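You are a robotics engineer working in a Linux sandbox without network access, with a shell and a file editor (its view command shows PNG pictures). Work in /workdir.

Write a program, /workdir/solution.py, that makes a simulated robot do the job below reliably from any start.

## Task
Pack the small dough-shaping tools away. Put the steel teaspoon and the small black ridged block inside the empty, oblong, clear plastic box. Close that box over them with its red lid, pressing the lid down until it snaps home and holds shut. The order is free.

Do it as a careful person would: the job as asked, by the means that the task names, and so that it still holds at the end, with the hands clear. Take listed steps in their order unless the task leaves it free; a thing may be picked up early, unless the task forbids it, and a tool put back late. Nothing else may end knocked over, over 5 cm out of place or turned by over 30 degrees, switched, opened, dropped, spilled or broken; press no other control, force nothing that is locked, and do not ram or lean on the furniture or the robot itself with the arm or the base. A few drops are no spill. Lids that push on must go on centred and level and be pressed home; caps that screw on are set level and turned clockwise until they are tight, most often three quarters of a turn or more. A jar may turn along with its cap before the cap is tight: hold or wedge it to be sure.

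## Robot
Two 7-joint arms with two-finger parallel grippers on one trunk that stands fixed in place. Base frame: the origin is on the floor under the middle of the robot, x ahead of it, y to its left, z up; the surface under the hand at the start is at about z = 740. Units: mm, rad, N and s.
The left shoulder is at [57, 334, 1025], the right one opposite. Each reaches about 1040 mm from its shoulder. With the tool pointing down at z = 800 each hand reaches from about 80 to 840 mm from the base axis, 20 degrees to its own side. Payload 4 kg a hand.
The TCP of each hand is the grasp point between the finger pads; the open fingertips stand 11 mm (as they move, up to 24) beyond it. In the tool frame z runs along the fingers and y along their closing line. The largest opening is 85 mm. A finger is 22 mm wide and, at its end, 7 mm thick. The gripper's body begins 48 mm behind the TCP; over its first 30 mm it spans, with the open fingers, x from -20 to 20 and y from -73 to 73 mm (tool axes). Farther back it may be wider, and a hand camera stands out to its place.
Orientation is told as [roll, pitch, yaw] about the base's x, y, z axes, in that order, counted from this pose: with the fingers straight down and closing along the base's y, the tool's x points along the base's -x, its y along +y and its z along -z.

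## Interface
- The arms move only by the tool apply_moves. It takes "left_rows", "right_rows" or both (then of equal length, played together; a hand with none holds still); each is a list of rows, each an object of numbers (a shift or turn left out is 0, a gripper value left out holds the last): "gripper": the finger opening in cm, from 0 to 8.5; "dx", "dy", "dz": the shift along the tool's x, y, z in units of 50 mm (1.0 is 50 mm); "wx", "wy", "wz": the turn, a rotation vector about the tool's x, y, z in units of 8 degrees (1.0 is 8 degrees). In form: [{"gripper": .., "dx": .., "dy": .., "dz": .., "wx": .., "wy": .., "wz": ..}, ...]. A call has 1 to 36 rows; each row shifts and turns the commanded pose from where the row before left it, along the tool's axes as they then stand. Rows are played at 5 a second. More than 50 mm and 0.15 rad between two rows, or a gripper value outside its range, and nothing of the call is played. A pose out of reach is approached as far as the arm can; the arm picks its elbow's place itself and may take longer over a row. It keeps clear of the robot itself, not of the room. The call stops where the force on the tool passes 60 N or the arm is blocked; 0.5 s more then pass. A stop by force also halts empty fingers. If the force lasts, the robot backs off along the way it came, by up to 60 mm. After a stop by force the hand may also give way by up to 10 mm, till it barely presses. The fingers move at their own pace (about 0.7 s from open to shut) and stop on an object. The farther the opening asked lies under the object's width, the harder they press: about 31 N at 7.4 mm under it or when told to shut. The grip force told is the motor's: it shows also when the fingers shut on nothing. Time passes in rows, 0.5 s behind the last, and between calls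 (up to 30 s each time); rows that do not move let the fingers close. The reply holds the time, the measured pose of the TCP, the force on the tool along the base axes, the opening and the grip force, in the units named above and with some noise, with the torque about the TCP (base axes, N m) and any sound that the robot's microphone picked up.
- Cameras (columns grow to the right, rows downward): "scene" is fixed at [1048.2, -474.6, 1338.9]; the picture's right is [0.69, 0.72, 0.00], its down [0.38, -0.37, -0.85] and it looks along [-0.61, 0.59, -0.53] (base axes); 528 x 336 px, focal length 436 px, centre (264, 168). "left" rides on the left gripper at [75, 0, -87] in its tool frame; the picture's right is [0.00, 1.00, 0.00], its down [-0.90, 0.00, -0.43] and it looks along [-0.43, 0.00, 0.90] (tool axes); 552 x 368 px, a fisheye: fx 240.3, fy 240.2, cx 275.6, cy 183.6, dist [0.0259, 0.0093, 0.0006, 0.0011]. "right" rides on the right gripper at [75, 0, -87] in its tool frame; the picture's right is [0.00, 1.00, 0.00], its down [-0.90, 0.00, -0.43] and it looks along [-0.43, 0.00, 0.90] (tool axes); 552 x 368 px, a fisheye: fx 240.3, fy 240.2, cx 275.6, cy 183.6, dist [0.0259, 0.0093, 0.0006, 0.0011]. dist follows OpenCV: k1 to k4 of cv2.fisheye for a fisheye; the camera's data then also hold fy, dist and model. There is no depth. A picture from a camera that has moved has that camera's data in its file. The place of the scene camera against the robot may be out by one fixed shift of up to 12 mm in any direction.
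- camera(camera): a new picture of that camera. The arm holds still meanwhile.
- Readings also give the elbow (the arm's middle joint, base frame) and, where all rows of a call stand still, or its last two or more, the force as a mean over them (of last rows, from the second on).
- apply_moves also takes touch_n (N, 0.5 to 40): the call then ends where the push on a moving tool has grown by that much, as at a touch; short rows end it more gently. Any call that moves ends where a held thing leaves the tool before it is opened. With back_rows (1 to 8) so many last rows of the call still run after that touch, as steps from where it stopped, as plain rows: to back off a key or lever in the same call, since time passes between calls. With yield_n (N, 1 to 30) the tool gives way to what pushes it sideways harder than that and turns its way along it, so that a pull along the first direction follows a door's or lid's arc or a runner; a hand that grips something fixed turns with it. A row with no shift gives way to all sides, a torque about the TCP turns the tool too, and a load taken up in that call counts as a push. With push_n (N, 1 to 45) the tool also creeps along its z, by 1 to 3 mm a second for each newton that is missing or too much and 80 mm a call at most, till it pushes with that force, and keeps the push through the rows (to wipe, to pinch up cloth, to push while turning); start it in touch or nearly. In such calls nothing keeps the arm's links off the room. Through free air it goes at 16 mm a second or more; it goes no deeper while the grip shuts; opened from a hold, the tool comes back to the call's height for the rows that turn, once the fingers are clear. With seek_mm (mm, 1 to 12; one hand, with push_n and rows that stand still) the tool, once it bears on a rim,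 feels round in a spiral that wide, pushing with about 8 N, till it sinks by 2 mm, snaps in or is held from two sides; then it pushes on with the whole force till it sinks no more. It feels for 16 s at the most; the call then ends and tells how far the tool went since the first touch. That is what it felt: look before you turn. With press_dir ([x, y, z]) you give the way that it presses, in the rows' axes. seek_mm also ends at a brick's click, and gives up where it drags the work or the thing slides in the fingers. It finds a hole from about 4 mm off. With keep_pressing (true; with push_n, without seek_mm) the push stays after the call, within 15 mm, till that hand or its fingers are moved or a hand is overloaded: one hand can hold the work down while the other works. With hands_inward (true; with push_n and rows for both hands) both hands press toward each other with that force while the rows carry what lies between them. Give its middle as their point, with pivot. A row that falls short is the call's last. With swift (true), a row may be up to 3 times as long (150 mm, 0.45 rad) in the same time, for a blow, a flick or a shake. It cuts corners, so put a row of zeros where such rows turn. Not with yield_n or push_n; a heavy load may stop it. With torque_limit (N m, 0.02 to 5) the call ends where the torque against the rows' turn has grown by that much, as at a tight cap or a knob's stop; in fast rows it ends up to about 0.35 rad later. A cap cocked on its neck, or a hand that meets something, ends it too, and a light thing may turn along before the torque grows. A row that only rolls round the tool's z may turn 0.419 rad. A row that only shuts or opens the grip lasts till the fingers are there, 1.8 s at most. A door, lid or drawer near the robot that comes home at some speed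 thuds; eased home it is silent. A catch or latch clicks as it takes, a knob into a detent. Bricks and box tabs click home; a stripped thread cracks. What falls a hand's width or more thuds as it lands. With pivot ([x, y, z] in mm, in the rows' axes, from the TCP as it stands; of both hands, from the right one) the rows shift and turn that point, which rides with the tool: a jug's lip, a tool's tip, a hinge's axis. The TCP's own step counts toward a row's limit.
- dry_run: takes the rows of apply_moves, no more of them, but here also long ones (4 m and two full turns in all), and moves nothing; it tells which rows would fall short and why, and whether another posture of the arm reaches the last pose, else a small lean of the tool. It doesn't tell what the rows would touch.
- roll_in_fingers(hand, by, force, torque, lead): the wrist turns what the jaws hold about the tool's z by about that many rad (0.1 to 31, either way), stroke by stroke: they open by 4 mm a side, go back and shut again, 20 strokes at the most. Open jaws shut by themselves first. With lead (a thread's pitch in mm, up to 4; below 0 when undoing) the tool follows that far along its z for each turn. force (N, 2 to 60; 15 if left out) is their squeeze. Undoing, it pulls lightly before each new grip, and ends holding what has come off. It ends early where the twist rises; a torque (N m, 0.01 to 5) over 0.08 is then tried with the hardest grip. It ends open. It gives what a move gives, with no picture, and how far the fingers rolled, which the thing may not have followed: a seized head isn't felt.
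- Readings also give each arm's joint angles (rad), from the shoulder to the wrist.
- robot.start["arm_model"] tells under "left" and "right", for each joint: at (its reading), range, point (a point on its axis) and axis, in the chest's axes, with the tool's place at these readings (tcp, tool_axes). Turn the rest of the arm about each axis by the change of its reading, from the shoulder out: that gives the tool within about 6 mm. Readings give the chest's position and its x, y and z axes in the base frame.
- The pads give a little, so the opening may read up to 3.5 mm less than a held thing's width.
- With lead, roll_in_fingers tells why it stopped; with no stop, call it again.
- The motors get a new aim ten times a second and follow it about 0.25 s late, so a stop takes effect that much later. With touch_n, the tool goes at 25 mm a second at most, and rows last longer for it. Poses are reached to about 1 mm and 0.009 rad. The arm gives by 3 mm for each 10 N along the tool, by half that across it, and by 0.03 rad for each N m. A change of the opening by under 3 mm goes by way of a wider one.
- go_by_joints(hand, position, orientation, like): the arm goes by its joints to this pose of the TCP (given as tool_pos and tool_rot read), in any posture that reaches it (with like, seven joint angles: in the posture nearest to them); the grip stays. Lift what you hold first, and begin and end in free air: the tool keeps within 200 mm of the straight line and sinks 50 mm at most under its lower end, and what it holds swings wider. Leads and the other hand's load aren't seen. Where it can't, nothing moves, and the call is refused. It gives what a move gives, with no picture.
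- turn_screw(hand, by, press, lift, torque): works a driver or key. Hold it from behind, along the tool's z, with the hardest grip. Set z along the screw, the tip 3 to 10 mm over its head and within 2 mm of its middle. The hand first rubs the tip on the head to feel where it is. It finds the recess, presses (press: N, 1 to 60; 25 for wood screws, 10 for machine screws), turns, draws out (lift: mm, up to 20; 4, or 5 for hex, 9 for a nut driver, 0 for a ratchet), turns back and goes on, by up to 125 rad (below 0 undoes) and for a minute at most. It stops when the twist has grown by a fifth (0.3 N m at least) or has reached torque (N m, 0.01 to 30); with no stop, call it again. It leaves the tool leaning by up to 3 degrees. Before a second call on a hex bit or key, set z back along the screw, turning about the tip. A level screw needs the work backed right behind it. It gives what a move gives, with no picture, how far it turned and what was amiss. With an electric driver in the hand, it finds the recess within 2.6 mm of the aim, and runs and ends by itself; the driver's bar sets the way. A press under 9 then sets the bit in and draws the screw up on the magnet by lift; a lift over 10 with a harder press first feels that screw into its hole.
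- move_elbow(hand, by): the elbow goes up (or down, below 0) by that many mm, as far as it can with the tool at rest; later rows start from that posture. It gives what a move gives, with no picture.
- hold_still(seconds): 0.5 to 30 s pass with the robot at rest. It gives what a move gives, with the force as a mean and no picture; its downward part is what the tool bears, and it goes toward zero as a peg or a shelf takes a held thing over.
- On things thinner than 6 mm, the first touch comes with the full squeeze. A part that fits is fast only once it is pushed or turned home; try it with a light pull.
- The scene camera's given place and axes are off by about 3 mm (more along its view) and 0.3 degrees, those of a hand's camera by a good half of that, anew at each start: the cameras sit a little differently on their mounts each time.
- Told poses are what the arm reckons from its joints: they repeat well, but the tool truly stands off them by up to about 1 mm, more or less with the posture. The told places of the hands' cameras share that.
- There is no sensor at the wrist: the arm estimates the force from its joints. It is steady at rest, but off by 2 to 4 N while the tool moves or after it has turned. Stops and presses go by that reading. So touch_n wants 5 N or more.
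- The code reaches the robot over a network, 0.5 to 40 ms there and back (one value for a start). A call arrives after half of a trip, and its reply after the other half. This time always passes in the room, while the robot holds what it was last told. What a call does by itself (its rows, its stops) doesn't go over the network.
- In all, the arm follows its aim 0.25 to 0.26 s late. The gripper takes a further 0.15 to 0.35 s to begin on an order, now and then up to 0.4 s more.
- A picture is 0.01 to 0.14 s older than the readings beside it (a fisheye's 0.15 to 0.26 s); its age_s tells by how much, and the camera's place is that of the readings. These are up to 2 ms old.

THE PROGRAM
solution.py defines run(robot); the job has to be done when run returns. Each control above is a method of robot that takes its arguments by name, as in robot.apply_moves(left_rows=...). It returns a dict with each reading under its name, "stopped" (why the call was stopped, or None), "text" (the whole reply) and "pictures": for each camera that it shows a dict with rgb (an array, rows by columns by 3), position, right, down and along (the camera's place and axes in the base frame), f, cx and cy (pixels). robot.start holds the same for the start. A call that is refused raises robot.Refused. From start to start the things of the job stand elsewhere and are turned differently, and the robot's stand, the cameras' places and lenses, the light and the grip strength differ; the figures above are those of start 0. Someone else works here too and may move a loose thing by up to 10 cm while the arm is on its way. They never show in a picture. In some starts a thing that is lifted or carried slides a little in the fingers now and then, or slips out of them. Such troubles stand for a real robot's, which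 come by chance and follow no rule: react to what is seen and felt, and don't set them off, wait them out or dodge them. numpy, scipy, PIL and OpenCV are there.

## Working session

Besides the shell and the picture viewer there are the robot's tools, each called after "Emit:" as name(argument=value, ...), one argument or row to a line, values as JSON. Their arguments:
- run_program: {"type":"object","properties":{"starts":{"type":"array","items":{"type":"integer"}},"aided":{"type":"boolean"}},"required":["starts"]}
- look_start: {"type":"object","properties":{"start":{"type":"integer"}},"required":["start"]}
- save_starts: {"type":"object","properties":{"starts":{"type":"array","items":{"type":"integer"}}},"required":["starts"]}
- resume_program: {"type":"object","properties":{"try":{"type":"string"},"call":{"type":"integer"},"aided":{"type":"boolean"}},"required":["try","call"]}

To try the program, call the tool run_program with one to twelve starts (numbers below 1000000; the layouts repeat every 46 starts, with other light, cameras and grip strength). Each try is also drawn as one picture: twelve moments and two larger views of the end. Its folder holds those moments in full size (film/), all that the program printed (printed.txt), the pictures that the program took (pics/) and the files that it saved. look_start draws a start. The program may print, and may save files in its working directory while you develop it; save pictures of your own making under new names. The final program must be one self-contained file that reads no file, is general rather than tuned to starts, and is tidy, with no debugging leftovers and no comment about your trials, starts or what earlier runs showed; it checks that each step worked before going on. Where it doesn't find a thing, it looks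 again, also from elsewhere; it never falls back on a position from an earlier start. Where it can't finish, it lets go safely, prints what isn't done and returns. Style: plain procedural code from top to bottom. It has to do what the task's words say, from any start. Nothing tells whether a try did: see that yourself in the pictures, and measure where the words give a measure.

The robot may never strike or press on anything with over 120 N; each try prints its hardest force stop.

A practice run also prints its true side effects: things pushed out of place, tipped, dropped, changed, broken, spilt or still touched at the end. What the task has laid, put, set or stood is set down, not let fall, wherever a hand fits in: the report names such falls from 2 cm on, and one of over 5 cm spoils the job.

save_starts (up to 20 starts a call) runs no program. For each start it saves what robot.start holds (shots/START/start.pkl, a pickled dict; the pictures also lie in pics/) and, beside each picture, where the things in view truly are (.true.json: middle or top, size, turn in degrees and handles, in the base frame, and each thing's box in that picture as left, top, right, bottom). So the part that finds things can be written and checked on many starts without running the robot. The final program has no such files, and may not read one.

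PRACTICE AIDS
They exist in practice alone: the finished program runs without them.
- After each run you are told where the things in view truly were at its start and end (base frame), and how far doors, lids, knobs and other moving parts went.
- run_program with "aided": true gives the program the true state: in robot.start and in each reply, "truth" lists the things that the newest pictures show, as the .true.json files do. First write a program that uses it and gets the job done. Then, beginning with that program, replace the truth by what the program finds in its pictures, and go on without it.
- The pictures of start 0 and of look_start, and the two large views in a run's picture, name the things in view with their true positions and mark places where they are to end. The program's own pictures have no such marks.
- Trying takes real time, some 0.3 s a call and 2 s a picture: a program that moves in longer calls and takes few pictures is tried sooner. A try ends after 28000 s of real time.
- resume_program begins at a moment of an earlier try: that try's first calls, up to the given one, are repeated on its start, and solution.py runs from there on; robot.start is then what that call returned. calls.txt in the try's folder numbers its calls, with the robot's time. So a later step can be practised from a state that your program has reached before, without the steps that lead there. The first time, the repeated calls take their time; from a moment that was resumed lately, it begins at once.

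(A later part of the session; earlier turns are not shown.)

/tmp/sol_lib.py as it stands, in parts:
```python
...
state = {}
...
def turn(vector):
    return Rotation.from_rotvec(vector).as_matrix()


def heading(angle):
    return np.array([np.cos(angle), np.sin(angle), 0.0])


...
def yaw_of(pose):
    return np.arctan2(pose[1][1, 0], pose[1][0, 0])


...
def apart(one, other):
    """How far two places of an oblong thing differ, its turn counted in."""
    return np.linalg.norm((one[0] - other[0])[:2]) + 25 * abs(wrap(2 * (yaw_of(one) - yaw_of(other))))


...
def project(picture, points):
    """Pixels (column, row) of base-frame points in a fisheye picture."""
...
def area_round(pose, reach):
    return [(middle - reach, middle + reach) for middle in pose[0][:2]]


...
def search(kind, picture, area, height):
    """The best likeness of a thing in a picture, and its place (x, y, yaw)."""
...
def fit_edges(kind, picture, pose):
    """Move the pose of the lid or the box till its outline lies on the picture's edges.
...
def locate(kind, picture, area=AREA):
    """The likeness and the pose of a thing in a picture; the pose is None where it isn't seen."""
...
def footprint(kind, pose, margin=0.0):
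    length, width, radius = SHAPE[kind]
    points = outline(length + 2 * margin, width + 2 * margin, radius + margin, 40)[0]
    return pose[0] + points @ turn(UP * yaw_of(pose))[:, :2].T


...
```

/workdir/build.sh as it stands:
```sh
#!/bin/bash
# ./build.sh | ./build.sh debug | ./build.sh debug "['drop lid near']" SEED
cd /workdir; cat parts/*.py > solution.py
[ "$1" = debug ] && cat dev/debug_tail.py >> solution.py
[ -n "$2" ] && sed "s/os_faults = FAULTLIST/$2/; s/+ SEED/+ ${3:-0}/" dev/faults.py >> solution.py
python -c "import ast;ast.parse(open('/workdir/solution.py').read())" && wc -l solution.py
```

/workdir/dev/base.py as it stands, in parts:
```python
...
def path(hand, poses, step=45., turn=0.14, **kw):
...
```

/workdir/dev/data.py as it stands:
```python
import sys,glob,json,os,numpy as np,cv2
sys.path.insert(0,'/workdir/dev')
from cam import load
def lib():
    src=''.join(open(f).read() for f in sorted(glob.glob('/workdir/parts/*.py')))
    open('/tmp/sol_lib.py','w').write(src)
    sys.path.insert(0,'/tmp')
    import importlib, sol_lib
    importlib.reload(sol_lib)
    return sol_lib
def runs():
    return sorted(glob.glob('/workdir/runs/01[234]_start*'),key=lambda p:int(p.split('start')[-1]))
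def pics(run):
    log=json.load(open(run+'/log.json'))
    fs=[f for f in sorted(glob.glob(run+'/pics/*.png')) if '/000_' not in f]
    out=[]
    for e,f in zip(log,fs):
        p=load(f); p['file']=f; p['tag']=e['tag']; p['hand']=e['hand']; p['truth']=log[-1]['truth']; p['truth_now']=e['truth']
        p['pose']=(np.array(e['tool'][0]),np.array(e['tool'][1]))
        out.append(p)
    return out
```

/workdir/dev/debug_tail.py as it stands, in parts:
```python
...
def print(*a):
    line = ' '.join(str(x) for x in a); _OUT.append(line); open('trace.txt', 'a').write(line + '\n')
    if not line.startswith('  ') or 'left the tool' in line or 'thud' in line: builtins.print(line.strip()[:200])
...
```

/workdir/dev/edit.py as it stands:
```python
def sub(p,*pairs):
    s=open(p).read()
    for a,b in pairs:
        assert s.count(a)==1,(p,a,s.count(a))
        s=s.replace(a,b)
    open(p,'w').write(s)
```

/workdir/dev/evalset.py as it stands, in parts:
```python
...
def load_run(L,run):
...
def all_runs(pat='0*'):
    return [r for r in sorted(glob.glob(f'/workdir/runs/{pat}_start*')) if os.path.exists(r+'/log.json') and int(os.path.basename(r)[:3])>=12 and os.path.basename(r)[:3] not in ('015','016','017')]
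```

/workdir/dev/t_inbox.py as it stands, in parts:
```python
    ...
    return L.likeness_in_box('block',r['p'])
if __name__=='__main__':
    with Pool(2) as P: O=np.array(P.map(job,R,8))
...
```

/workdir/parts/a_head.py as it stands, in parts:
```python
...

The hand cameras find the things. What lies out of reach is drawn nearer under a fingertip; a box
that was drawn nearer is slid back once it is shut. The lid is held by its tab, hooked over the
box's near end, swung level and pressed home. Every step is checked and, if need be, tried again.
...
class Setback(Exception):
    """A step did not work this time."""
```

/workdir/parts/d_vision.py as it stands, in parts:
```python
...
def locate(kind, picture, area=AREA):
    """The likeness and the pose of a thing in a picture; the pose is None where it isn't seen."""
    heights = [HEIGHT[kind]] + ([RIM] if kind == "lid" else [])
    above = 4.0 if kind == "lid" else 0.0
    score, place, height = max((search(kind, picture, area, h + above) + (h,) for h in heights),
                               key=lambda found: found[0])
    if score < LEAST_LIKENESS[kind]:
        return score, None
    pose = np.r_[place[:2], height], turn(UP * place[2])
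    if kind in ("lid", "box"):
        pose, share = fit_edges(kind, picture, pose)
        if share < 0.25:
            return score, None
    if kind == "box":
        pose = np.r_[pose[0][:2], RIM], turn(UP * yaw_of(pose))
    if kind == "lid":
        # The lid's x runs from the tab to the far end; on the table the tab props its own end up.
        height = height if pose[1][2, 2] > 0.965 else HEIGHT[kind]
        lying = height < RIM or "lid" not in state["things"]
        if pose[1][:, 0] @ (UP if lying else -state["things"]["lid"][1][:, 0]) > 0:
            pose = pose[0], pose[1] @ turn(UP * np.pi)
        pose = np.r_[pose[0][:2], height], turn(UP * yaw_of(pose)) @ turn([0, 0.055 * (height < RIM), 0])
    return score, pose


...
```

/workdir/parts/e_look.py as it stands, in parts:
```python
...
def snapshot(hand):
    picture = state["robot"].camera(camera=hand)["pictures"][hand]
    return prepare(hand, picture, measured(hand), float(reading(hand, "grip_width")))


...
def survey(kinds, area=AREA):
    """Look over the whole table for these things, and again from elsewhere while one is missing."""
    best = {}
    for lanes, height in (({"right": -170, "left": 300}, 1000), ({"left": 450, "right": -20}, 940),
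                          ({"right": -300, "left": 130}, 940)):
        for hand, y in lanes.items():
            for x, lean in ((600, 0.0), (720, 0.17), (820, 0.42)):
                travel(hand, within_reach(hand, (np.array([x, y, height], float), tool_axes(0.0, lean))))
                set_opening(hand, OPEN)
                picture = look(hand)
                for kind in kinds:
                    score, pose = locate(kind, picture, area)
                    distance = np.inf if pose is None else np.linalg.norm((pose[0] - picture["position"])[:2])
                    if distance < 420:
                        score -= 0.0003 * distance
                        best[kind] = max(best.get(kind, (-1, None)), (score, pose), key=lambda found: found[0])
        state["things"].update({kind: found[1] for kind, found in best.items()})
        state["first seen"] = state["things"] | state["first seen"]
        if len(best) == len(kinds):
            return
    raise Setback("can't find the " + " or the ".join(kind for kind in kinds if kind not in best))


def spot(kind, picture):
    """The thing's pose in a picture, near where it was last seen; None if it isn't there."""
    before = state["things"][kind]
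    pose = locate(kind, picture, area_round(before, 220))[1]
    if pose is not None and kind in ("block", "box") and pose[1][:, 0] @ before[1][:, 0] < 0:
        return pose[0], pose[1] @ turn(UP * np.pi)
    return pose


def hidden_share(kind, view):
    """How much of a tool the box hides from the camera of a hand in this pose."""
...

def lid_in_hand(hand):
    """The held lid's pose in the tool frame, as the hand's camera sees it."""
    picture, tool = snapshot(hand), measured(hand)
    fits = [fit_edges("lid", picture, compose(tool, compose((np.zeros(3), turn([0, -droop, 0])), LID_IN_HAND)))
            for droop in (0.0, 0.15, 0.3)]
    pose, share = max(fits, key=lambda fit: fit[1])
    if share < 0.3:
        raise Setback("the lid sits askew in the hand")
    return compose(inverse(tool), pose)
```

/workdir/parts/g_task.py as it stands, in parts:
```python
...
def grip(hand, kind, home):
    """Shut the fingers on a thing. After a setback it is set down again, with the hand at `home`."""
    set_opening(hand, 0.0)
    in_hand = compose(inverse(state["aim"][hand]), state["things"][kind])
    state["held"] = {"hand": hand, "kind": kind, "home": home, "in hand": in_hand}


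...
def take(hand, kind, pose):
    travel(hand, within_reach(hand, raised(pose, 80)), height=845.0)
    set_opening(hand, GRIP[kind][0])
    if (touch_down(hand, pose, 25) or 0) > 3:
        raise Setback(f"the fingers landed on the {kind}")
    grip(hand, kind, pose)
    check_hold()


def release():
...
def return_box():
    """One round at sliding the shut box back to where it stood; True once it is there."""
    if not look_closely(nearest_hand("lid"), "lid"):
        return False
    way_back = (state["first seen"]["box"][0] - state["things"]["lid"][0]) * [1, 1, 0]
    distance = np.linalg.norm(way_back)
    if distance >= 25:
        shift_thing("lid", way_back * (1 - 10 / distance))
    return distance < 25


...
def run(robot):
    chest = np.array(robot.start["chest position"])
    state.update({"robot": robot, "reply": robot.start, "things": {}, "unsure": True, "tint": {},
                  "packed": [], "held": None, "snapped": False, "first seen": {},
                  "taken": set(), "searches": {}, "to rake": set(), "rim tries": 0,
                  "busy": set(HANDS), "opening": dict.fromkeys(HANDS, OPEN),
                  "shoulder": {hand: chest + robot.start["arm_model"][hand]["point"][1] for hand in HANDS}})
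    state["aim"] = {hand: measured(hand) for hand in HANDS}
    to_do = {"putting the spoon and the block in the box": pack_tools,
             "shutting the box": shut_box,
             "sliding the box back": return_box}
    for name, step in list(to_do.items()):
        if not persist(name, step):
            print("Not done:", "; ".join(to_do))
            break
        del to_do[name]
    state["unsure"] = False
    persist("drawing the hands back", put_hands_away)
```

```bash
cd /workdir; cut -c1-170 runs/066_start82/trace.txt | head -120; grep -c "box is out of reach" runs/0[2-6]*/printed.txt | grep -v ":0"
```

```text
  #16 survey block at [765.2 265.6 747. ] yaw 91 err [-0.8  0.6] -3.3 truez 746.0 tilt 0
  #16 survey spoon at [646.4 339.8 747. ] yaw -16 err [-4.6  2.8] 0.8 truez 747.0 tilt 0
  #16 survey lid at [ 732.9 -219.6  753. ] yaw -91 err [2.9 0.4] -0.5 truez 753.0 tilt 3
  #16 survey box at [830.2 -76.2 801. ] yaw 23 err [ 3.2 -0.2] -0.0 truez 770.0 tilt 0
  #16 edge 552.0
  #16 rearrange ['spoon', 'block'] ('spoon', array([   0., -315.,    0.]))
  #18 spot spoon at [647.8 338.5 747. ] yaw -18 err [-3.2  1.5] -0.6 truez 747.0 tilt 0
  #18 rearrange ['spoon', 'block'] ('spoon', array([   0., -315.,    0.]))
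      #22 t=100.7 left stop=row 7 (left hand): TOUCH [] F=[0.6, 0.6, 0.6] w=0.0
  #22 touch_down 3.463647914983312 z 770.7 w 0.0
  #22 touch spoon left lean 0
  #29 spot spoon at [643.7  25.2 747. ] yaw -17 err [-3.3  2.2] -1.5 truez 747.0 tilt 18
  #29 shifted spoon [   0. -315.    0.]
  #29 plan spoon ('right', 0.35, 0, 0)
  #32 spot spoon at [647.   24.2 747. ] yaw -17 err [0.  1.2] -1.8 truez 747.0 tilt 18
  #36 touch_down None z 768.1 w 36.0
  #37 grip right spoon 6.7
  #40 spot box at [848.8 -66.6 801. ] yaw 23 err [21.8  9.4] -0.1 truez 770.0 tilt 0
While putting the spoon and the block in the box: the box is out of reach
  #44 touch_down None z 768.6 w 6.7
  #45 released [array([639.5,  27.9, 768.5])]
  #49 spot lid at [ 730.4 -219.2  753. ] yaw -90 err [0.4 0.8] -0.2 truez 753.0 tilt 3
  #51 spot box at [828.2 -75.2 801. ] yaw 23 err [1.2 0.8] -0.0 truez 770.0 tilt 0
  #54 spot block at [762.9 265.7 747. ] yaw 92 err [-3.1  0.7] -1.6 truez 746.0 tilt 0
  #56 spot spoon at [644.3  28.4 747. ] yaw -15 err [-3.7  1.4] 0.6 truez 747.0 tilt 0
  #56 plan spoon ('right', 0.35, 0, 0)
  #59 spot spoon at [646.8  28.4 747. ] yaw -16 err [-1.2  1.4] -0.5 truez 747.0 tilt 0
  #63 touch_down None z 767.9 w 36.0
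  #64 grip right spoon 6.7
  #67 spot box at [847.1 -67.2 801. ] yaw 23 err [20.1  8.8] -0.0 truez 770.0 tilt 0
While putting the spoon and the block in the box: the box is out of reach
  #71 touch_down None z 767.9 w 6.7
  #72 released [array([639.4,  31.9, 768.2])]
  #76 spot lid at [ 730.3 -219.3  753. ] yaw -90 err [0.3 0.7] -0.2 truez 753.0 tilt 3
  #78 spot box at [828.5 -73.9 801. ] yaw 23 err [1.5 2.1] -0.0 truez 770.0 tilt 0
  #81 spot block at [763.2 265.7 747. ] yaw 93 err [-2.8  0.7] -1.0 truez 746.0 tilt 0
  #83 spot spoon at [645.1  30.8 747. ] yaw -17 err [-3.9  1.8] 0.1 truez 747.0 tilt 0
  #83 plan spoon ('right', 0.35, 0, 0)
  #86 spot spoon at [649.1  30.7 747. ] yaw -18 err [0.1 1.7] -1.1 truez 747.0 tilt 0
  #90 touch_down None z 768.9 w 35.5
  #91 grip right spoon 6.4
  #94 spot box at [845.8 -67.  801. ] yaw 23 err [18.8  9. ] -0.1 truez 770.0 tilt 0
While putting the spoon and the block in the box: the box is out of reach
  #98 touch_down None z 768.6 w 6.4
  #99 released [array([642.3,  34. , 768.5])]
  #103 spot lid at [ 730.  -219.3  753. ] yaw -90 err [-0.   0.7] -0.2 truez 753.0 tilt 3
  #105 spot box at [828.7 -74.  801. ] yaw 23 err [1.7 2. ] 0.1 truez 770.0 tilt 0
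  #108 spot block at [762.9 266.  747. ] yaw 95 err [-3.1  1. ] 0.8 truez 746.0 tilt 0
  #110 spot spoon at [648.8  33.1 747. ] yaw -18 err [-1.2  1.1] 2.0 truez 747.0 tilt 13
  #110 plan spoon ('right', 0.35, 0, 0)
  #113 spot spoon at [649.3  33.6 747. ] yaw -18 err [-0.7  1.6] 1.9 truez 747.0 tilt 13
  #117 touch_down None z 768.3 w 35.5
  #118 grip right spoon 6.4
  #121 spot box at [847.8 -67.4 801. ] yaw 23 err [20.8  8.6] -0.1 truez 770.0 tilt 0
While putting the spoon and the block in the box: the box is out of reach
  #125 touch_down None z 768.2 w 6.4
  #126 released [array([643.4,  37.2, 768.2])]
  #130 spot lid at [ 730.1 -219.5  753. ] yaw -90 err [0.1 0.5] -0.2 truez 753.0 tilt 3
  #132 spot box at [828.5 -73.2 801. ] yaw 23 err [1.5 2.8] 0.0 truez 770.0 tilt 0
  #135 spot block at [763.9 264.7 747. ] yaw 91 err [-2.1 -0.3] -2.9 truez 746.0 tilt 0
  #137 spot spoon at [648.1  36.9 747. ] yaw -19 err [-2.9  2.9] 2.3 truez 747.0 tilt 13
  #137 plan spoon ('right', 0.35, 0, 0)
  #140 spot spoon at [649.8  36.2 747. ] yaw -19 err [-1.2  2.2] 1.9 truez 747.0 tilt 13
  #144 touch_down None z 767.9 w 36.5
  #145 grip right spoon 6.4
      #147 t=314.4 right stop=row 11 (right hand): the held thing left the tool [] F=[-0.3, -1.3, -1.9] w=0.0
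While putting the spoon and the block in the box: the right hand stopped short: stopped in row 11 (right hand): the held thing left the tool; the commanded pose is now th
  #148 released [array([800.3, -84.8, 846.1])]
  #151 spot lid at [ 729.8 -219.3  753. ] yaw -90 err [-0.2  0.7] -0.2 truez 753.0 tilt 3
  #153 spot box at [828.8 -75.8 801. ] yaw 23 err [1.8 0.2] -0.1 truez 770.0 tilt 0
  #156 spot block at [762.8 265.8 747. ] yaw 91 err [-3.2  0.8] -2.8 truez 746.0 tilt 0
  #159 spot spoon None (true [694.0, -45.0, 747.0])
  #161 spot spoon None (true [694.0, -45.0, 747.0])
  #163 spot spoon at [693.6 -41.5 747. ] yaw 11 err [-0.4  3.5] 2.1 truez 747.0 tilt 13
  #163 plan spoon ('right', 0.35, 0, 0)
  #165 spot spoon at [693.  -43.4 747. ] yaw 11 err [-1.   1.6] 1.7 truez 747.0 tilt 13
  #169 touch_down None z 765.7 w 36.5
  #170 grip right spoon 6.7
  #173 spot box at [826.8 -76.  801. ] yaw 23 err [-0.2  0. ] -0.1 truez 770.0 tilt 0
  #176 touch_down None z 785.7 w 6.7
  #177 released [array([818.4, -77.6, 785.7])]
  #181 spot box at [827.7 -74.8 801. ] yaw 23 err [0.7 1.2] -0.1 truez 770.0 tilt 0
  #181 spot spoon None (true [827.0, -75.0, 751.0])
  #181 in box spoon True
  #181 rim breaks 0.06 at 124
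  #181 rearrange ['block'] ('box', array([-135.,   90.,    0.]))
  #183 spot box at [827.9 -74.9 801. ] yaw 23 err [0.9 1.1] -0.1 truez 770.0 tilt 0
  #183 rearrange ['block'] ('box', array([-135.,   90.,    0.]))
  #187 touch_down None z 801.3 w 35.2
  #188 grip right box 8.0
  #190 released [array([670.2,  53.5, 804.7])]
  #194 spot box at [692.2  19.6 801. ] yaw 23 err [0.2 1.6] -0.6 truez 770.0 tilt 0
  #194 shifted box [-135.   90.    0.]
  #194 plan block ('left', 0.0, 1, 1)
  #197 spot block at [762.7 264.6 747. ] yaw 92 err [-3.3 -0.4] -1.8 truez 746.0 tilt 0
  #201 touch_down None z 757.4 w 80.3
  #202 grip left block 60.8
  #205 spot box at [691.4  19.7 801. ] yaw 24 err [-0.6  1.7] -0.4 truez 770.0 tilt 0
      #208 t=418.5 left stop=row 13 (left hand): TOUCH [] F=[0.4, 1.3, 1.2] w=60.0
  #208 touch_down 0.48077278544019464 z 778.0 w 60.0
  #209 released [array([689.9,  19.7, 777.9])]
  #213 spot box at [690.5  20.1 801. ] yaw 24 err [-1.5  2.1] 0.6 truez 770.0 tilt 0
  #213 spot block None (true [692.0, 2.0, 757.0])
  #213 in box block True
  #213 rim breaks 0.06 at 11
  #216 spot box at [692.7  18.4 801. ] yaw 23 err [0.7 0.4] 0.4 truez 770.0 tilt 0
  #218 spot box at [691.3  20.8 801. ] yaw 23 err [-0.7  2.8] 0.2 truez 770.0 tilt 0
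  #218 MEASURE right box at [692.   19.6 801. ] yaw 23 err [0.  1.6] 0.3 truez 770.0 tilt 0
  #220 spot lid at [ 729.3 -219.7  753. ] yaw -90 err [-0.7  0.3] -0.2 truez 753.0 tilt 3
  #222 spot lid at [ 730.3 -220.3  753. ] yaw -90 err [ 0.3 -0.3] -0.2 truez 753.0 tilt 3
  #222 MEASURE right lid at [ 729.8 -220.   753. ] yaw -90 err [-0.2 -0. ] -0.2 truez 753.0 tilt 3
  #226 touch_down None z 765.4 w 39.7
  #230 grip right lid 49.9
  #231 in hand [93.5  0.1  8.6] [-0.1  0.1  0.2] F [-1.   1.5 -0.1] dz -3.1 lid z 751.3 lid at [ 730.  -222.9  751.3] yaw -90 err [-0.   0.1] 0.2 truez 753.0 tilt 3
  #234 spot box at [692.9  19.6 801. ] yaw 23 err [0.9 1.6] 0.3 truez 770.0 tilt 0
  #236 in hand [94.3 -0.  15.1] [ 0.3 -4.2  0.3] F [-2.2 -2.3  0.9] dz -3.1 lid z 881.2 lid at [664.4  12.1 881.2] yaw 24 err [0.4 0.1] -0.4 truez 883.0 tilt 17
      #241 t=476.1 right stop=row 3 (right hand): TOUCH [] F=[-0.5, 0.0, 0.7] w=49.9
  #241 touch_down -6.235898820486796 z 805.4 w 49.9
  #242 released [array([608.7, -12.5, 804.2])]
  #247 spot lid at [692.9  27.5 801. ] yaw 24 err [-2.1  2.5] 0.2 truez 801.0 tilt 0
runs/066_start82/printed.txt:4
```

```bash
cd /workdir && ls runs/066_start82/pics | tr '\n' ' ' | cut -c1-900; cat > dev/t_spotbox.py <<'PY'
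import sys; sys.path.insert(0,'/workdir/dev')
from evalset import *
L=lib(); np.set_printoptions(precision=1,suppress=True)
ims=[]
for run,ns in (('066_start82',(40,67,173)),('064_start82',(57,72)),('064_start13',(54,)),('064_start36',(23,)),('064_start35',(22,))):
    for p in load_run(L,'/workdir/runs/'+run):
        if p['n'] in ns:
            before=tuple(np.array(v) for v in p['things']['box'])
            s,a=L.locate('box',p,L.area_round(before,220))
            b,sb=L.fit_edges('box',p,before)
            im=p['rgb'].copy()
            sa=None
            if a is not None:
                sa=L.fit_edges('box',p,a)[1]
                for q in L.project(p,L.footprint('box',a)): cv2.circle(im,(int(q[0]),int(q[1])),1,(255,0,0),-1)
            for q in L.project(p,L.footprint('box',b)): cv2.circle(im,(int(q[0]),int(q[1])),1,(0,255,0),-1)
            t=np.array(p['truth']['box']['centre'])
            print(run,p['n'],'search %.2f'%s,sa,a and (a[0]-t)[:2],'prior %.2f'%sb,(b[0]-t)[:2])
            ims.append(im)
while len(ims)%3: ims.append(ims[0]*0)
cv2.imwrite('/tmp/m.png',np.vstack([np.hstack(ims[i:i+3]) for i in range(0,len(ims),3)])[...,::-1])
PY
python dev/t_spotbox.py
```

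```text
038_right.json 038_right.png 040_right.json 040_right.png 043_right.json 043_right.png 048_left.json 048_left.png 051_left.json 051_left.png 053_left.json 053_left.png 056_left.json 056_left.png 070_left.json 070_left.png 074_right.json 074_right.png 083_right.json 083_right.png 094_right.json 094_right.png 096_right.json 096_right.png 100_left.json 100_left.png 102_left.json 102_left.png 106_right.json 106_right.png 115_right.json 115_right.png 125_right.json 125_right.png 127_right.json 127_right.png 131_left.json 131_left.png 133_left.json 133_left.png 137_right.json 137_right.png 146_right.json 146_right.png 156_right.json 156_right.png 158_right.json 158_right.png 161_left.json 161_left.png 164_left.json 164_left.png 167_right.json 167_right.png 176_right.json 176_right.png 186_right.json 186_right.png 188_right.json 188_right.png 191_left.json 191_left.png 194_left.json 194_left.pn
066_start82 40 search 0.55 0.4548980941981453 [21.8  9.4] prior 0.55 [-0.4  0.1]
066_start82 67 search 0.43 0.4630366980435631 [20.1  8.8] prior 0.53 [-0.2  0.3]
066_start82 173 search 0.59 0.547642143665895 [-0.2  0. ] prior 0.55 [-0.2  0. ]
064_start82 57 search 0.54 0.5532807001854828 [11.8  4.5] prior 0.55 [ 0.1 -0.4]
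064_start82 72 search 0.34 0.3400865991124628 [29.8 14.4] prior 0.53 [-1.1  0.7]
```

View /tmp/m.png

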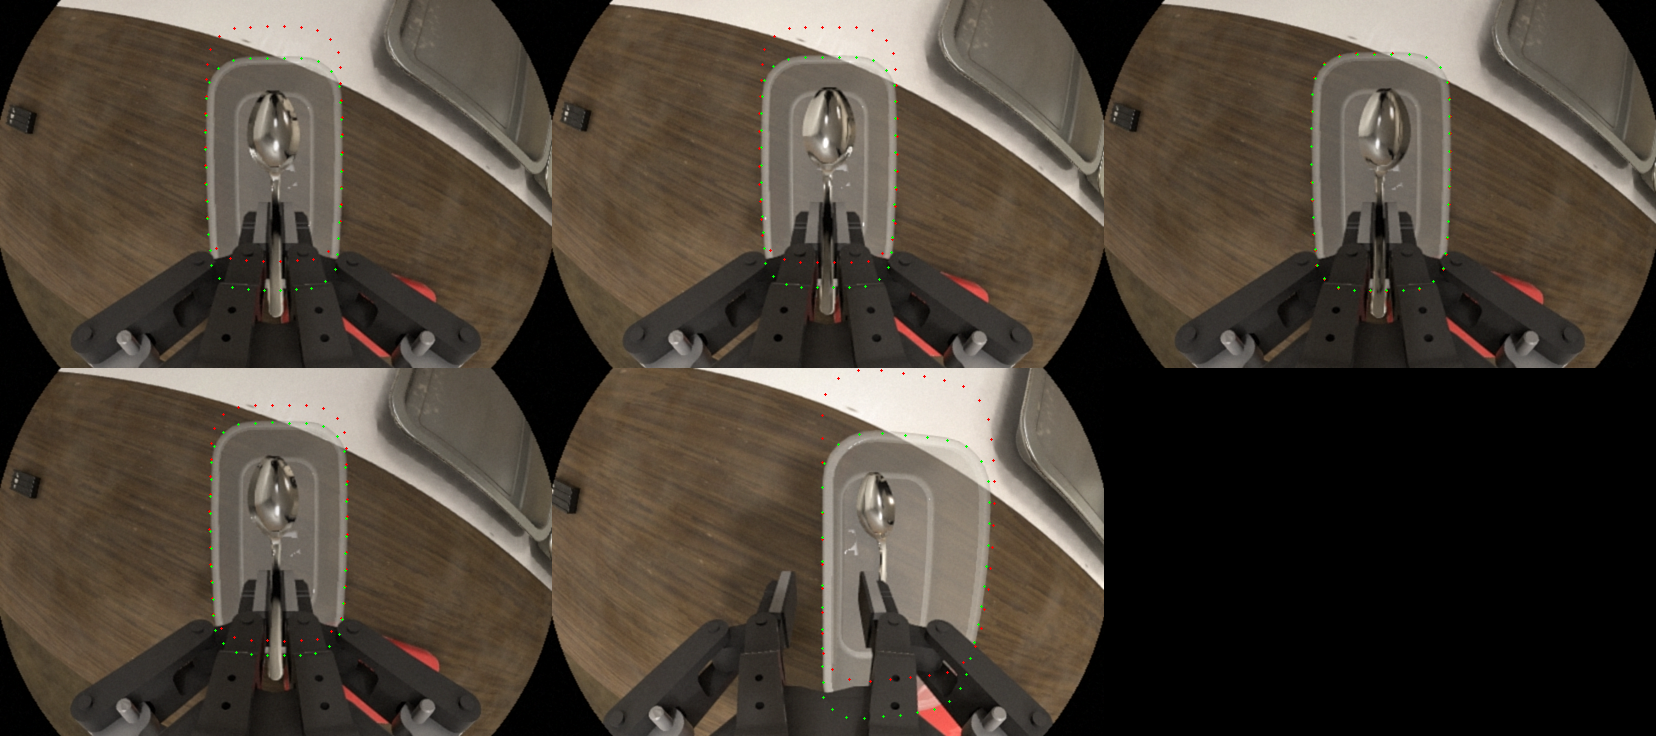

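```bash
cd /workdir && cat > dev/t_spotbox2.py <<'PY'
import sys; sys.path.insert(0,'/workdir/dev')
from evalset import *
from multiprocessing import Pool
import pickle
L=lib(); np.set_printoptions(precision=1,suppress=True)
def work(run):
    out=[]; rng=np.random.default_rng(1)
    try:
      for p in load_run(L,run):
        if not p['things'] or 'box' not in p['things'] or 'box' not in p['truth'] or not p['held']: continue
        before=tuple(np.array(v) for v in p['things']['box'])
        t=p['truth']['box']; tp=(np.r_[t['centre'][:2],L.RIM],L.turn(L.UP*np.radians(t['yaw'])))
        if np.linalg.norm((p['position']-tp[0])[:2])>260 or L.apart(before,tp)>8: continue
        if p['held'][0]=='box': continue
        L.state['things']={}
        s,a=L.search('box',p,L.area_round(before,220),L.RIM)
        if s<0.25: continue
        a,sa=L.fit_edges('box',p,(np.r_[a[:2],L.RIM],L.turn(L.UP*a[2])))
        b,sb=L.fit_edges('box',p,before)
        wrong=[]
        for k in range(3):
            ang=L.yaw_of(before)+np.pi*k if k<2 else rng.uniform(0,7)
            c,sc=L.fit_edges('box',p,(before[0]+L.heading(ang)*rng.uniform(15,100),before[1]))
            wrong.append((sc,L.apart(c,tp)))
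        out.append((p['run'],p['n'],p['held'][0],sa,L.apart(a,tp),sb,L.apart(b,tp),wrong))
    except Exception as e: print(run,'ERR',repr(e))
    return out
if __name__=='__main__':
    runs=sum((all_runs(k) for k in ('026','028','030','043','051','054','064')),[])
    with Pool(os.cpu_count()) as P: R=sum(P.map(work,runs),[])
    pickle.dump(R,open('/tmp/spotbox.pkl','wb'))
    e_old=np.array([r[4] for r in R]); e_new=np.array([r[4] if r[3]>r[5] else r[6] for r in R])
    print(len(R),'old >6:',(e_old>6).sum(),'>12',(e_old>12).sum(),'new >6:',(e_new>6).sum(),'>12',(e_new>12).sum())
    for r in R:
        if r[4]>6 or (r[5]>=r[3] and r[6]>6): print(r[:3],'search %.2f %.1f prior %.2f %.1f'%r[3:7])
    bad=[(r[:3],round(r[3],2),round(r[4],1),np.round(w,2)) for r in R for w in r[7] if w[0]>r[3] and w[1]>8]
    print('wrong prior wins',len(bad),'of',3*len(R)); [print(b) for b in bad[:20]]
PY
nproc; OMP_NUM_THREADS=1 timeout 570 python dev/t_spotbox2.py
```

```text
2
252 old >6: 1 >12 1 new >6: 0 >12 0
('064_start82', 57, 'spoon') search 0.46 12.8 prior 0.55 0.6
wrong prior wins 0 of 756
```

```bash
cd /workdir && cat > /tmp/e.py <<'PY'
import sys; sys.path.insert(0,'/workdir/dev')
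from edit import sub
sub('/workdir/parts/d_vision.py',
('''        pose, share = fit_edges(kind, picture, pose)
        if share < 0.25:
''','''        # With its ends hidden or over the mat, the box may fit better where it was last seen.
        guesses = [pose, state["things"][kind]] if kind == "box" and kind in state["things"] else [pose]
        pose, share = max((fit_edges(kind, picture, guess) for guess in guesses), key=lambda fit: fit[1])
        if share < 0.25:
'''))
PY
python /tmp/e.py; cat > dev/t_pinch.py <<'PY'
import sys; sys.path.insert(0,'/workdir/dev')
from evalset import *
L=lib(); np.set_printoptions(precision=2,suppress=True,linewidth=200)
ims=[]; rng=np.random.default_rng(0)
for run in all_runs('064'):
    p=list(load_run(L,run))[-1]
    before=tuple(np.array(v) for v in p['things']['box'])
    b,sb=L.fit_edges('box',p,before)
    im=p['rgb'].copy()
    for q in L.project(p,L.footprint('box',b)): cv2.circle(im,(int(q[0]),int(q[1])),1,(0,255,0),-1)
    ims.append(im[:,40:-40])
    res=[]
    for k in range(150):
        d=L.heading(rng.uniform(0,7))*rng.uniform(25,100); g=(before[0]+d,before[1])
        c,sc=L.fit_edges('box',p,g); res.append((sc,L.apart(c,g),*(d@before[1])[:2]))
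    res=np.array(res)
    print(p['run'],'share %.2f apart %.1f'%(sb,L.apart(b,before)),'passes at .25/.3/.35/.4:',[int(((res[:,0]>t)&(res[:,1]<12)).sum()) for t in (.25,.3,.35,.4)], res[(res[:,0]>.3)&(res[:,1]<12)][:,2:].round().tolist()[:6])
cv2.imwrite('/tmp/m.png',np.vstack([np.hstack(ims[i:i+4]) for i in range(0,len(ims),4)])[...,::-1])
PY
python dev/t_pinch.py
```

```text
064_start10 share 0.47 apart 2.1 passes at .25/.3/.35/.4: [6, 4, 2, 1] [[-42.0, -3.0], [-37.0, -7.0], [-56.0, -7.0], [-57.0, -3.0]]
064_start11 share 0.58 apart 1.2 passes at .25/.3/.35/.4: [3, 2, 0, 0] [[-31.0, -4.0], [-36.0, 1.0]]
064_start13 share 0.33 apart 9.3 passes at .25/.3/.35/.4: [0, 0, 0, 0] []
064_start25 share 0.13 apart 8.0 passes at .25/.3/.35/.4: [5, 4, 1, 1] [[-62.0, 26.0], [-49.0, -67.0], [-45.0, -77.0], [11.0, -77.0]]
064_start29 share 0.55 apart 1.7 passes at .25/.3/.35/.4: [9, 3, 3, 2] [[-39.0, -10.0], [-48.0, -4.0], [-29.0, 1.0]]
064_start3 share 0.55 apart 2.4 passes at .25/.3/.35/.4: [8, 7, 4, 1] [[-65.0, 9.0], [-8.0, 97.0], [-39.0, 7.0], [-59.0, -6.0], [-67.0, 1.0], [-31.0, 9.0]]
064_start33 share 0.58 apart 2.8 passes at .25/.3/.35/.4: [16, 16, 8, 5] [[44.0, 7.0], [47.0, 12.0], [25.0, 5.0], [49.0, -7.0], [-22.0, 87.0], [-4.0, -95.0]]
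064_start34 share 0.62 apart 3.1 passes at .25/.3/.35/.4: [8, 5, 1, 1] [[-57.0, 5.0], [-55.0, 4.0], [-37.0, -1.0], [-56.0, 2.0], [-64.0, -5.0]]
064_start35 share 0.47 apart 2.9 passes at .25/.3/.35/.4: [5, 0, 0, 0] []
064_start36 share 0.47 apart 1.5 passes at .25/.3/.35/.4: [8, 1, 0, 0] [[-35.0, -4.0]]
064_start82 share 0.53 apart 1.6 passes at .25/.3/.35/.4: [7, 6, 3, 0] [[-34.0, -11.0], [-2.0, 83.0], [26.0, -7.0], [33.0, 3.0], [-24.0, 10.0], [48.0, 8.0]]
064_start9 share 0.57 apart 2.6 passes at .25/.3/.35/.4: [10, 6, 5, 5] [[-44.0, 3.0], [-33.0, 8.0], [-8.0, 89.0], [-33.0, 4.0], [-38.0, 4.0], [-40.0, 4.0]]
```

View /tmp/m.png

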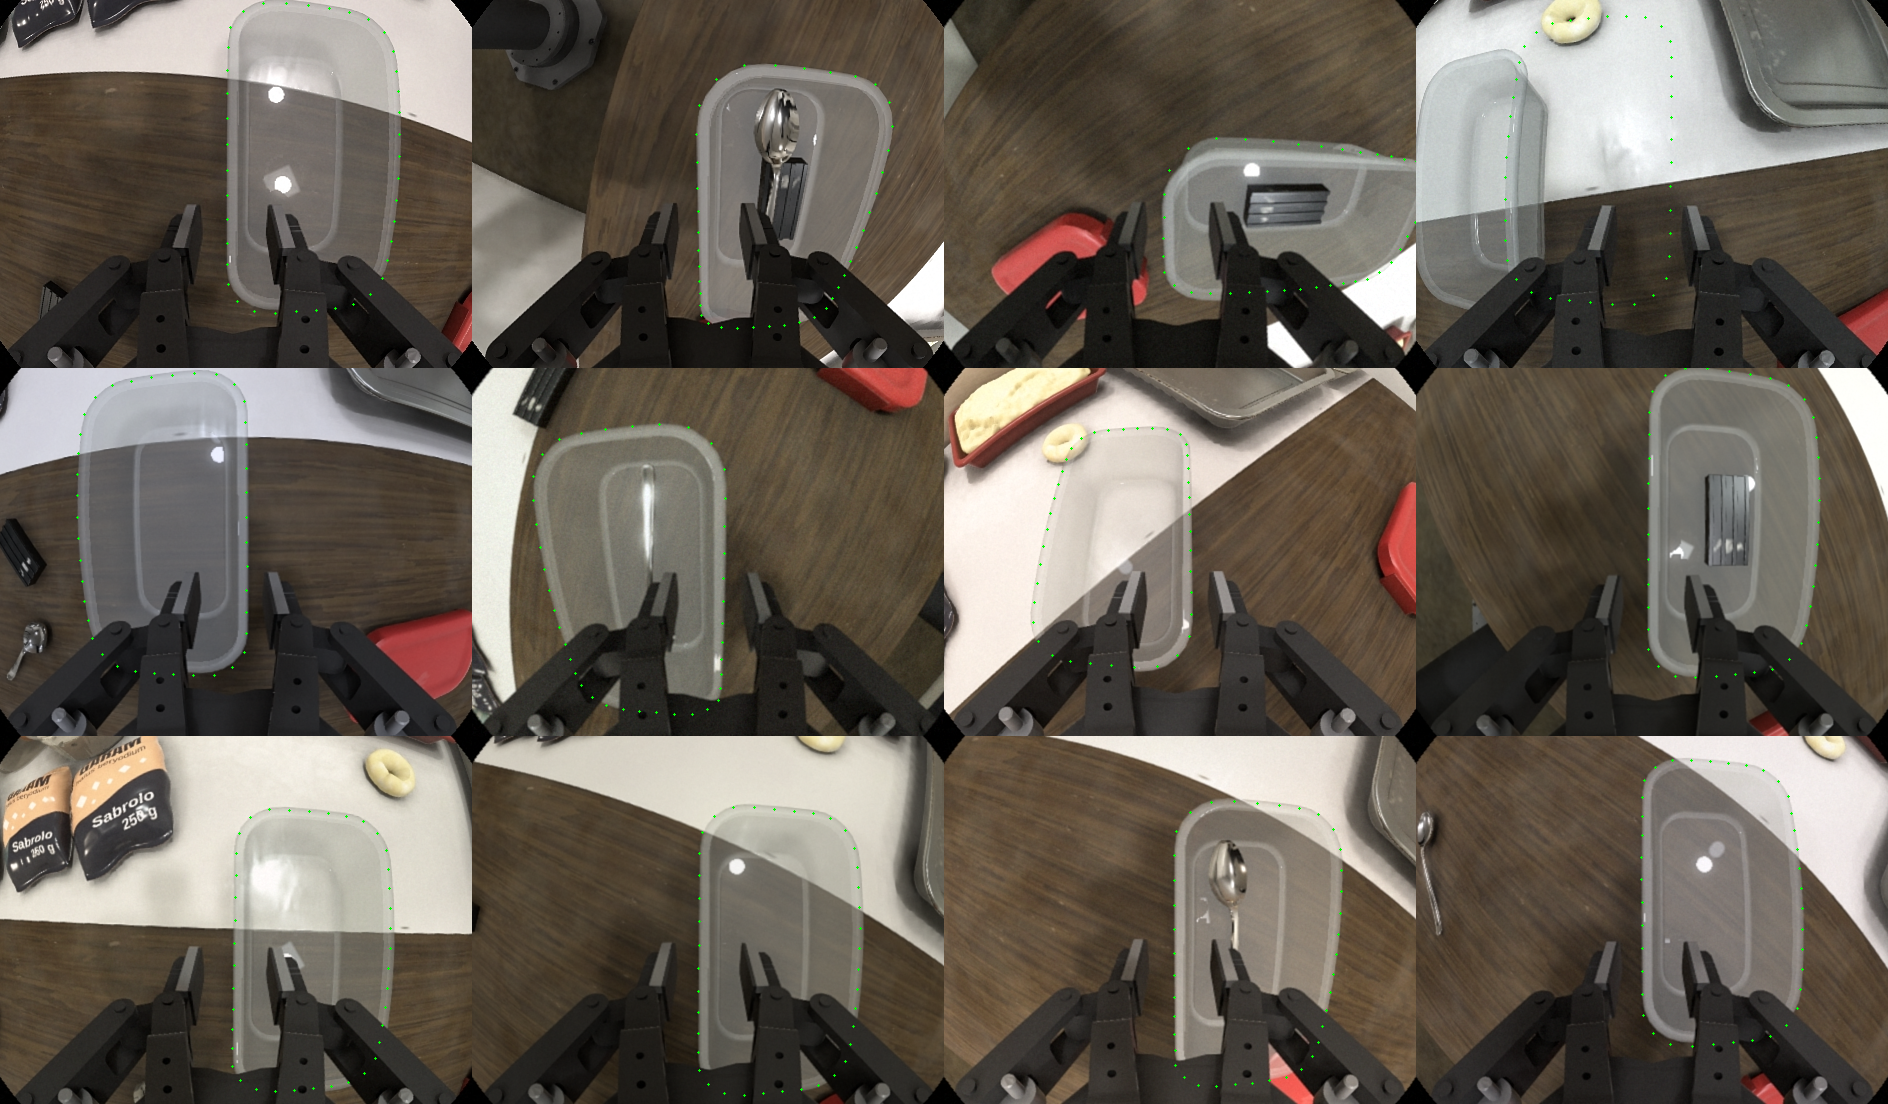

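```bash
cd /workdir && cat > /tmp/e.py <<'PY'
import sys; sys.path.insert(0,'/workdir/dev')
from edit import sub
sub('/workdir/parts/e_look.py',
('''        state["first seen"] = state["things"] | state["first seen"]
''',''),
('''    """The thing's pose in a picture, near where it was last seen; None if it isn't there."""
    before = state["things"][kind]
    pose = locate(kind, picture, area_round(before, 220))[1]
    if pose is not None and kind in ("block", "box") and pose[1][:, 0] @ before[1][:, 0] < 0:
''','''    """The thing's pose in a picture, near where it was last seen; None if it isn't there."""
    before = state["things"][kind]
    pose = locate(kind, picture, area_round(before, 220))[1]
    if pose is None:
        return None
    if kind == "box" and apart(before, pose) < 120:
        state.setdefault("box home", before[0])  # its first place that a second look bears out
    if kind in ("block", "box") and pose[1][:, 0] @ before[1][:, 0] < 0:
'''),
('''def lid_in_hand(hand):
''','''def check_wall(hand):
    """Before a pinch that would twist the box if it had moved, see that it hasn't. Each place is doubted but once."""
    box, doubted = state["things"]["box"], state["doubted"]
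    found, share = fit_edges("box", snapshot(hand), box)
    if (share < 0.3 or apart(found, box) > 12) and all(apart(place, box) > 12 for place in doubted):
        doubted.append(box)
        raise Setback("the box is not where it was")


def lid_in_hand(hand):
'''))
sub('/workdir/parts/g_task.py',
('''        raise Setback(f"the fingers landed on the {kind}")
    grip(hand, kind, pose)
''','''        raise Setback(f"the fingers landed on the {kind}")
    if kind == "box":
        check_wall(hand)
    grip(hand, kind, pose)
'''),
('''state["first seen"]["box"][0] - state''','''state["box home"] - state'''),
('''"first seen": {},''','''"doubted": [],'''),
('''sliding the shut box back to where it stood;''','''sliding the shut box back to where it first stood;'''))
sub('/workdir/parts/a_head.py',
('''What lies out of reach is drawn nearer under a fingertip; a box
that was drawn nearer is slid back once it is shut. The lid''','''What lies out of reach is drawn nearer under a fingertip; a box
that has left its place is slid back once it is shut. The lid'''))
PY
python /tmp/e.py; ./build.sh debug; sed -n 1,8p solution.py; grep -n "def return_box" -A 14 solution.py; awk 'length>120' parts/*.py
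```

```text
1484 solution.py
"""Pack the teaspoon and the ridged block into the clear box and snap its red lid shut.

The hand cameras find the things. What lies out of reach is drawn nearer under a fingertip; a box
that has left its place is slid back once it is shut. The lid is held by its tab, hooked over the
box's near end, swung level and pressed home. Every step is checked and, if need be, tried again.

Lengths are mm and angles rad, in the base frame. A pose is (position, rotation matrix).
"""
1365:def return_box():
1366-    """One round at sliding the shut box back to where it first stood; True once it is there."""
1367-    if not look_closely(nearest_hand("lid"), "lid"):
1368-        return False
1369-    way_back = (state["box home"] - state["things"]["lid"][0]) * [1, 1, 0]
1370-    distance = np.linalg.norm(way_back)
1371-    if distance >= 25:
1372-        shift_thing("lid", way_back * (1 - 10 / distance))
1373-    return distance < 25
1374-
1375-
1376-def persist(name, step):
1377-    """Go through the rounds of a step, taking stock after each setback. True once the step is done."""
1378-    setbacks = 0
1379-    for _ in range(25):
```

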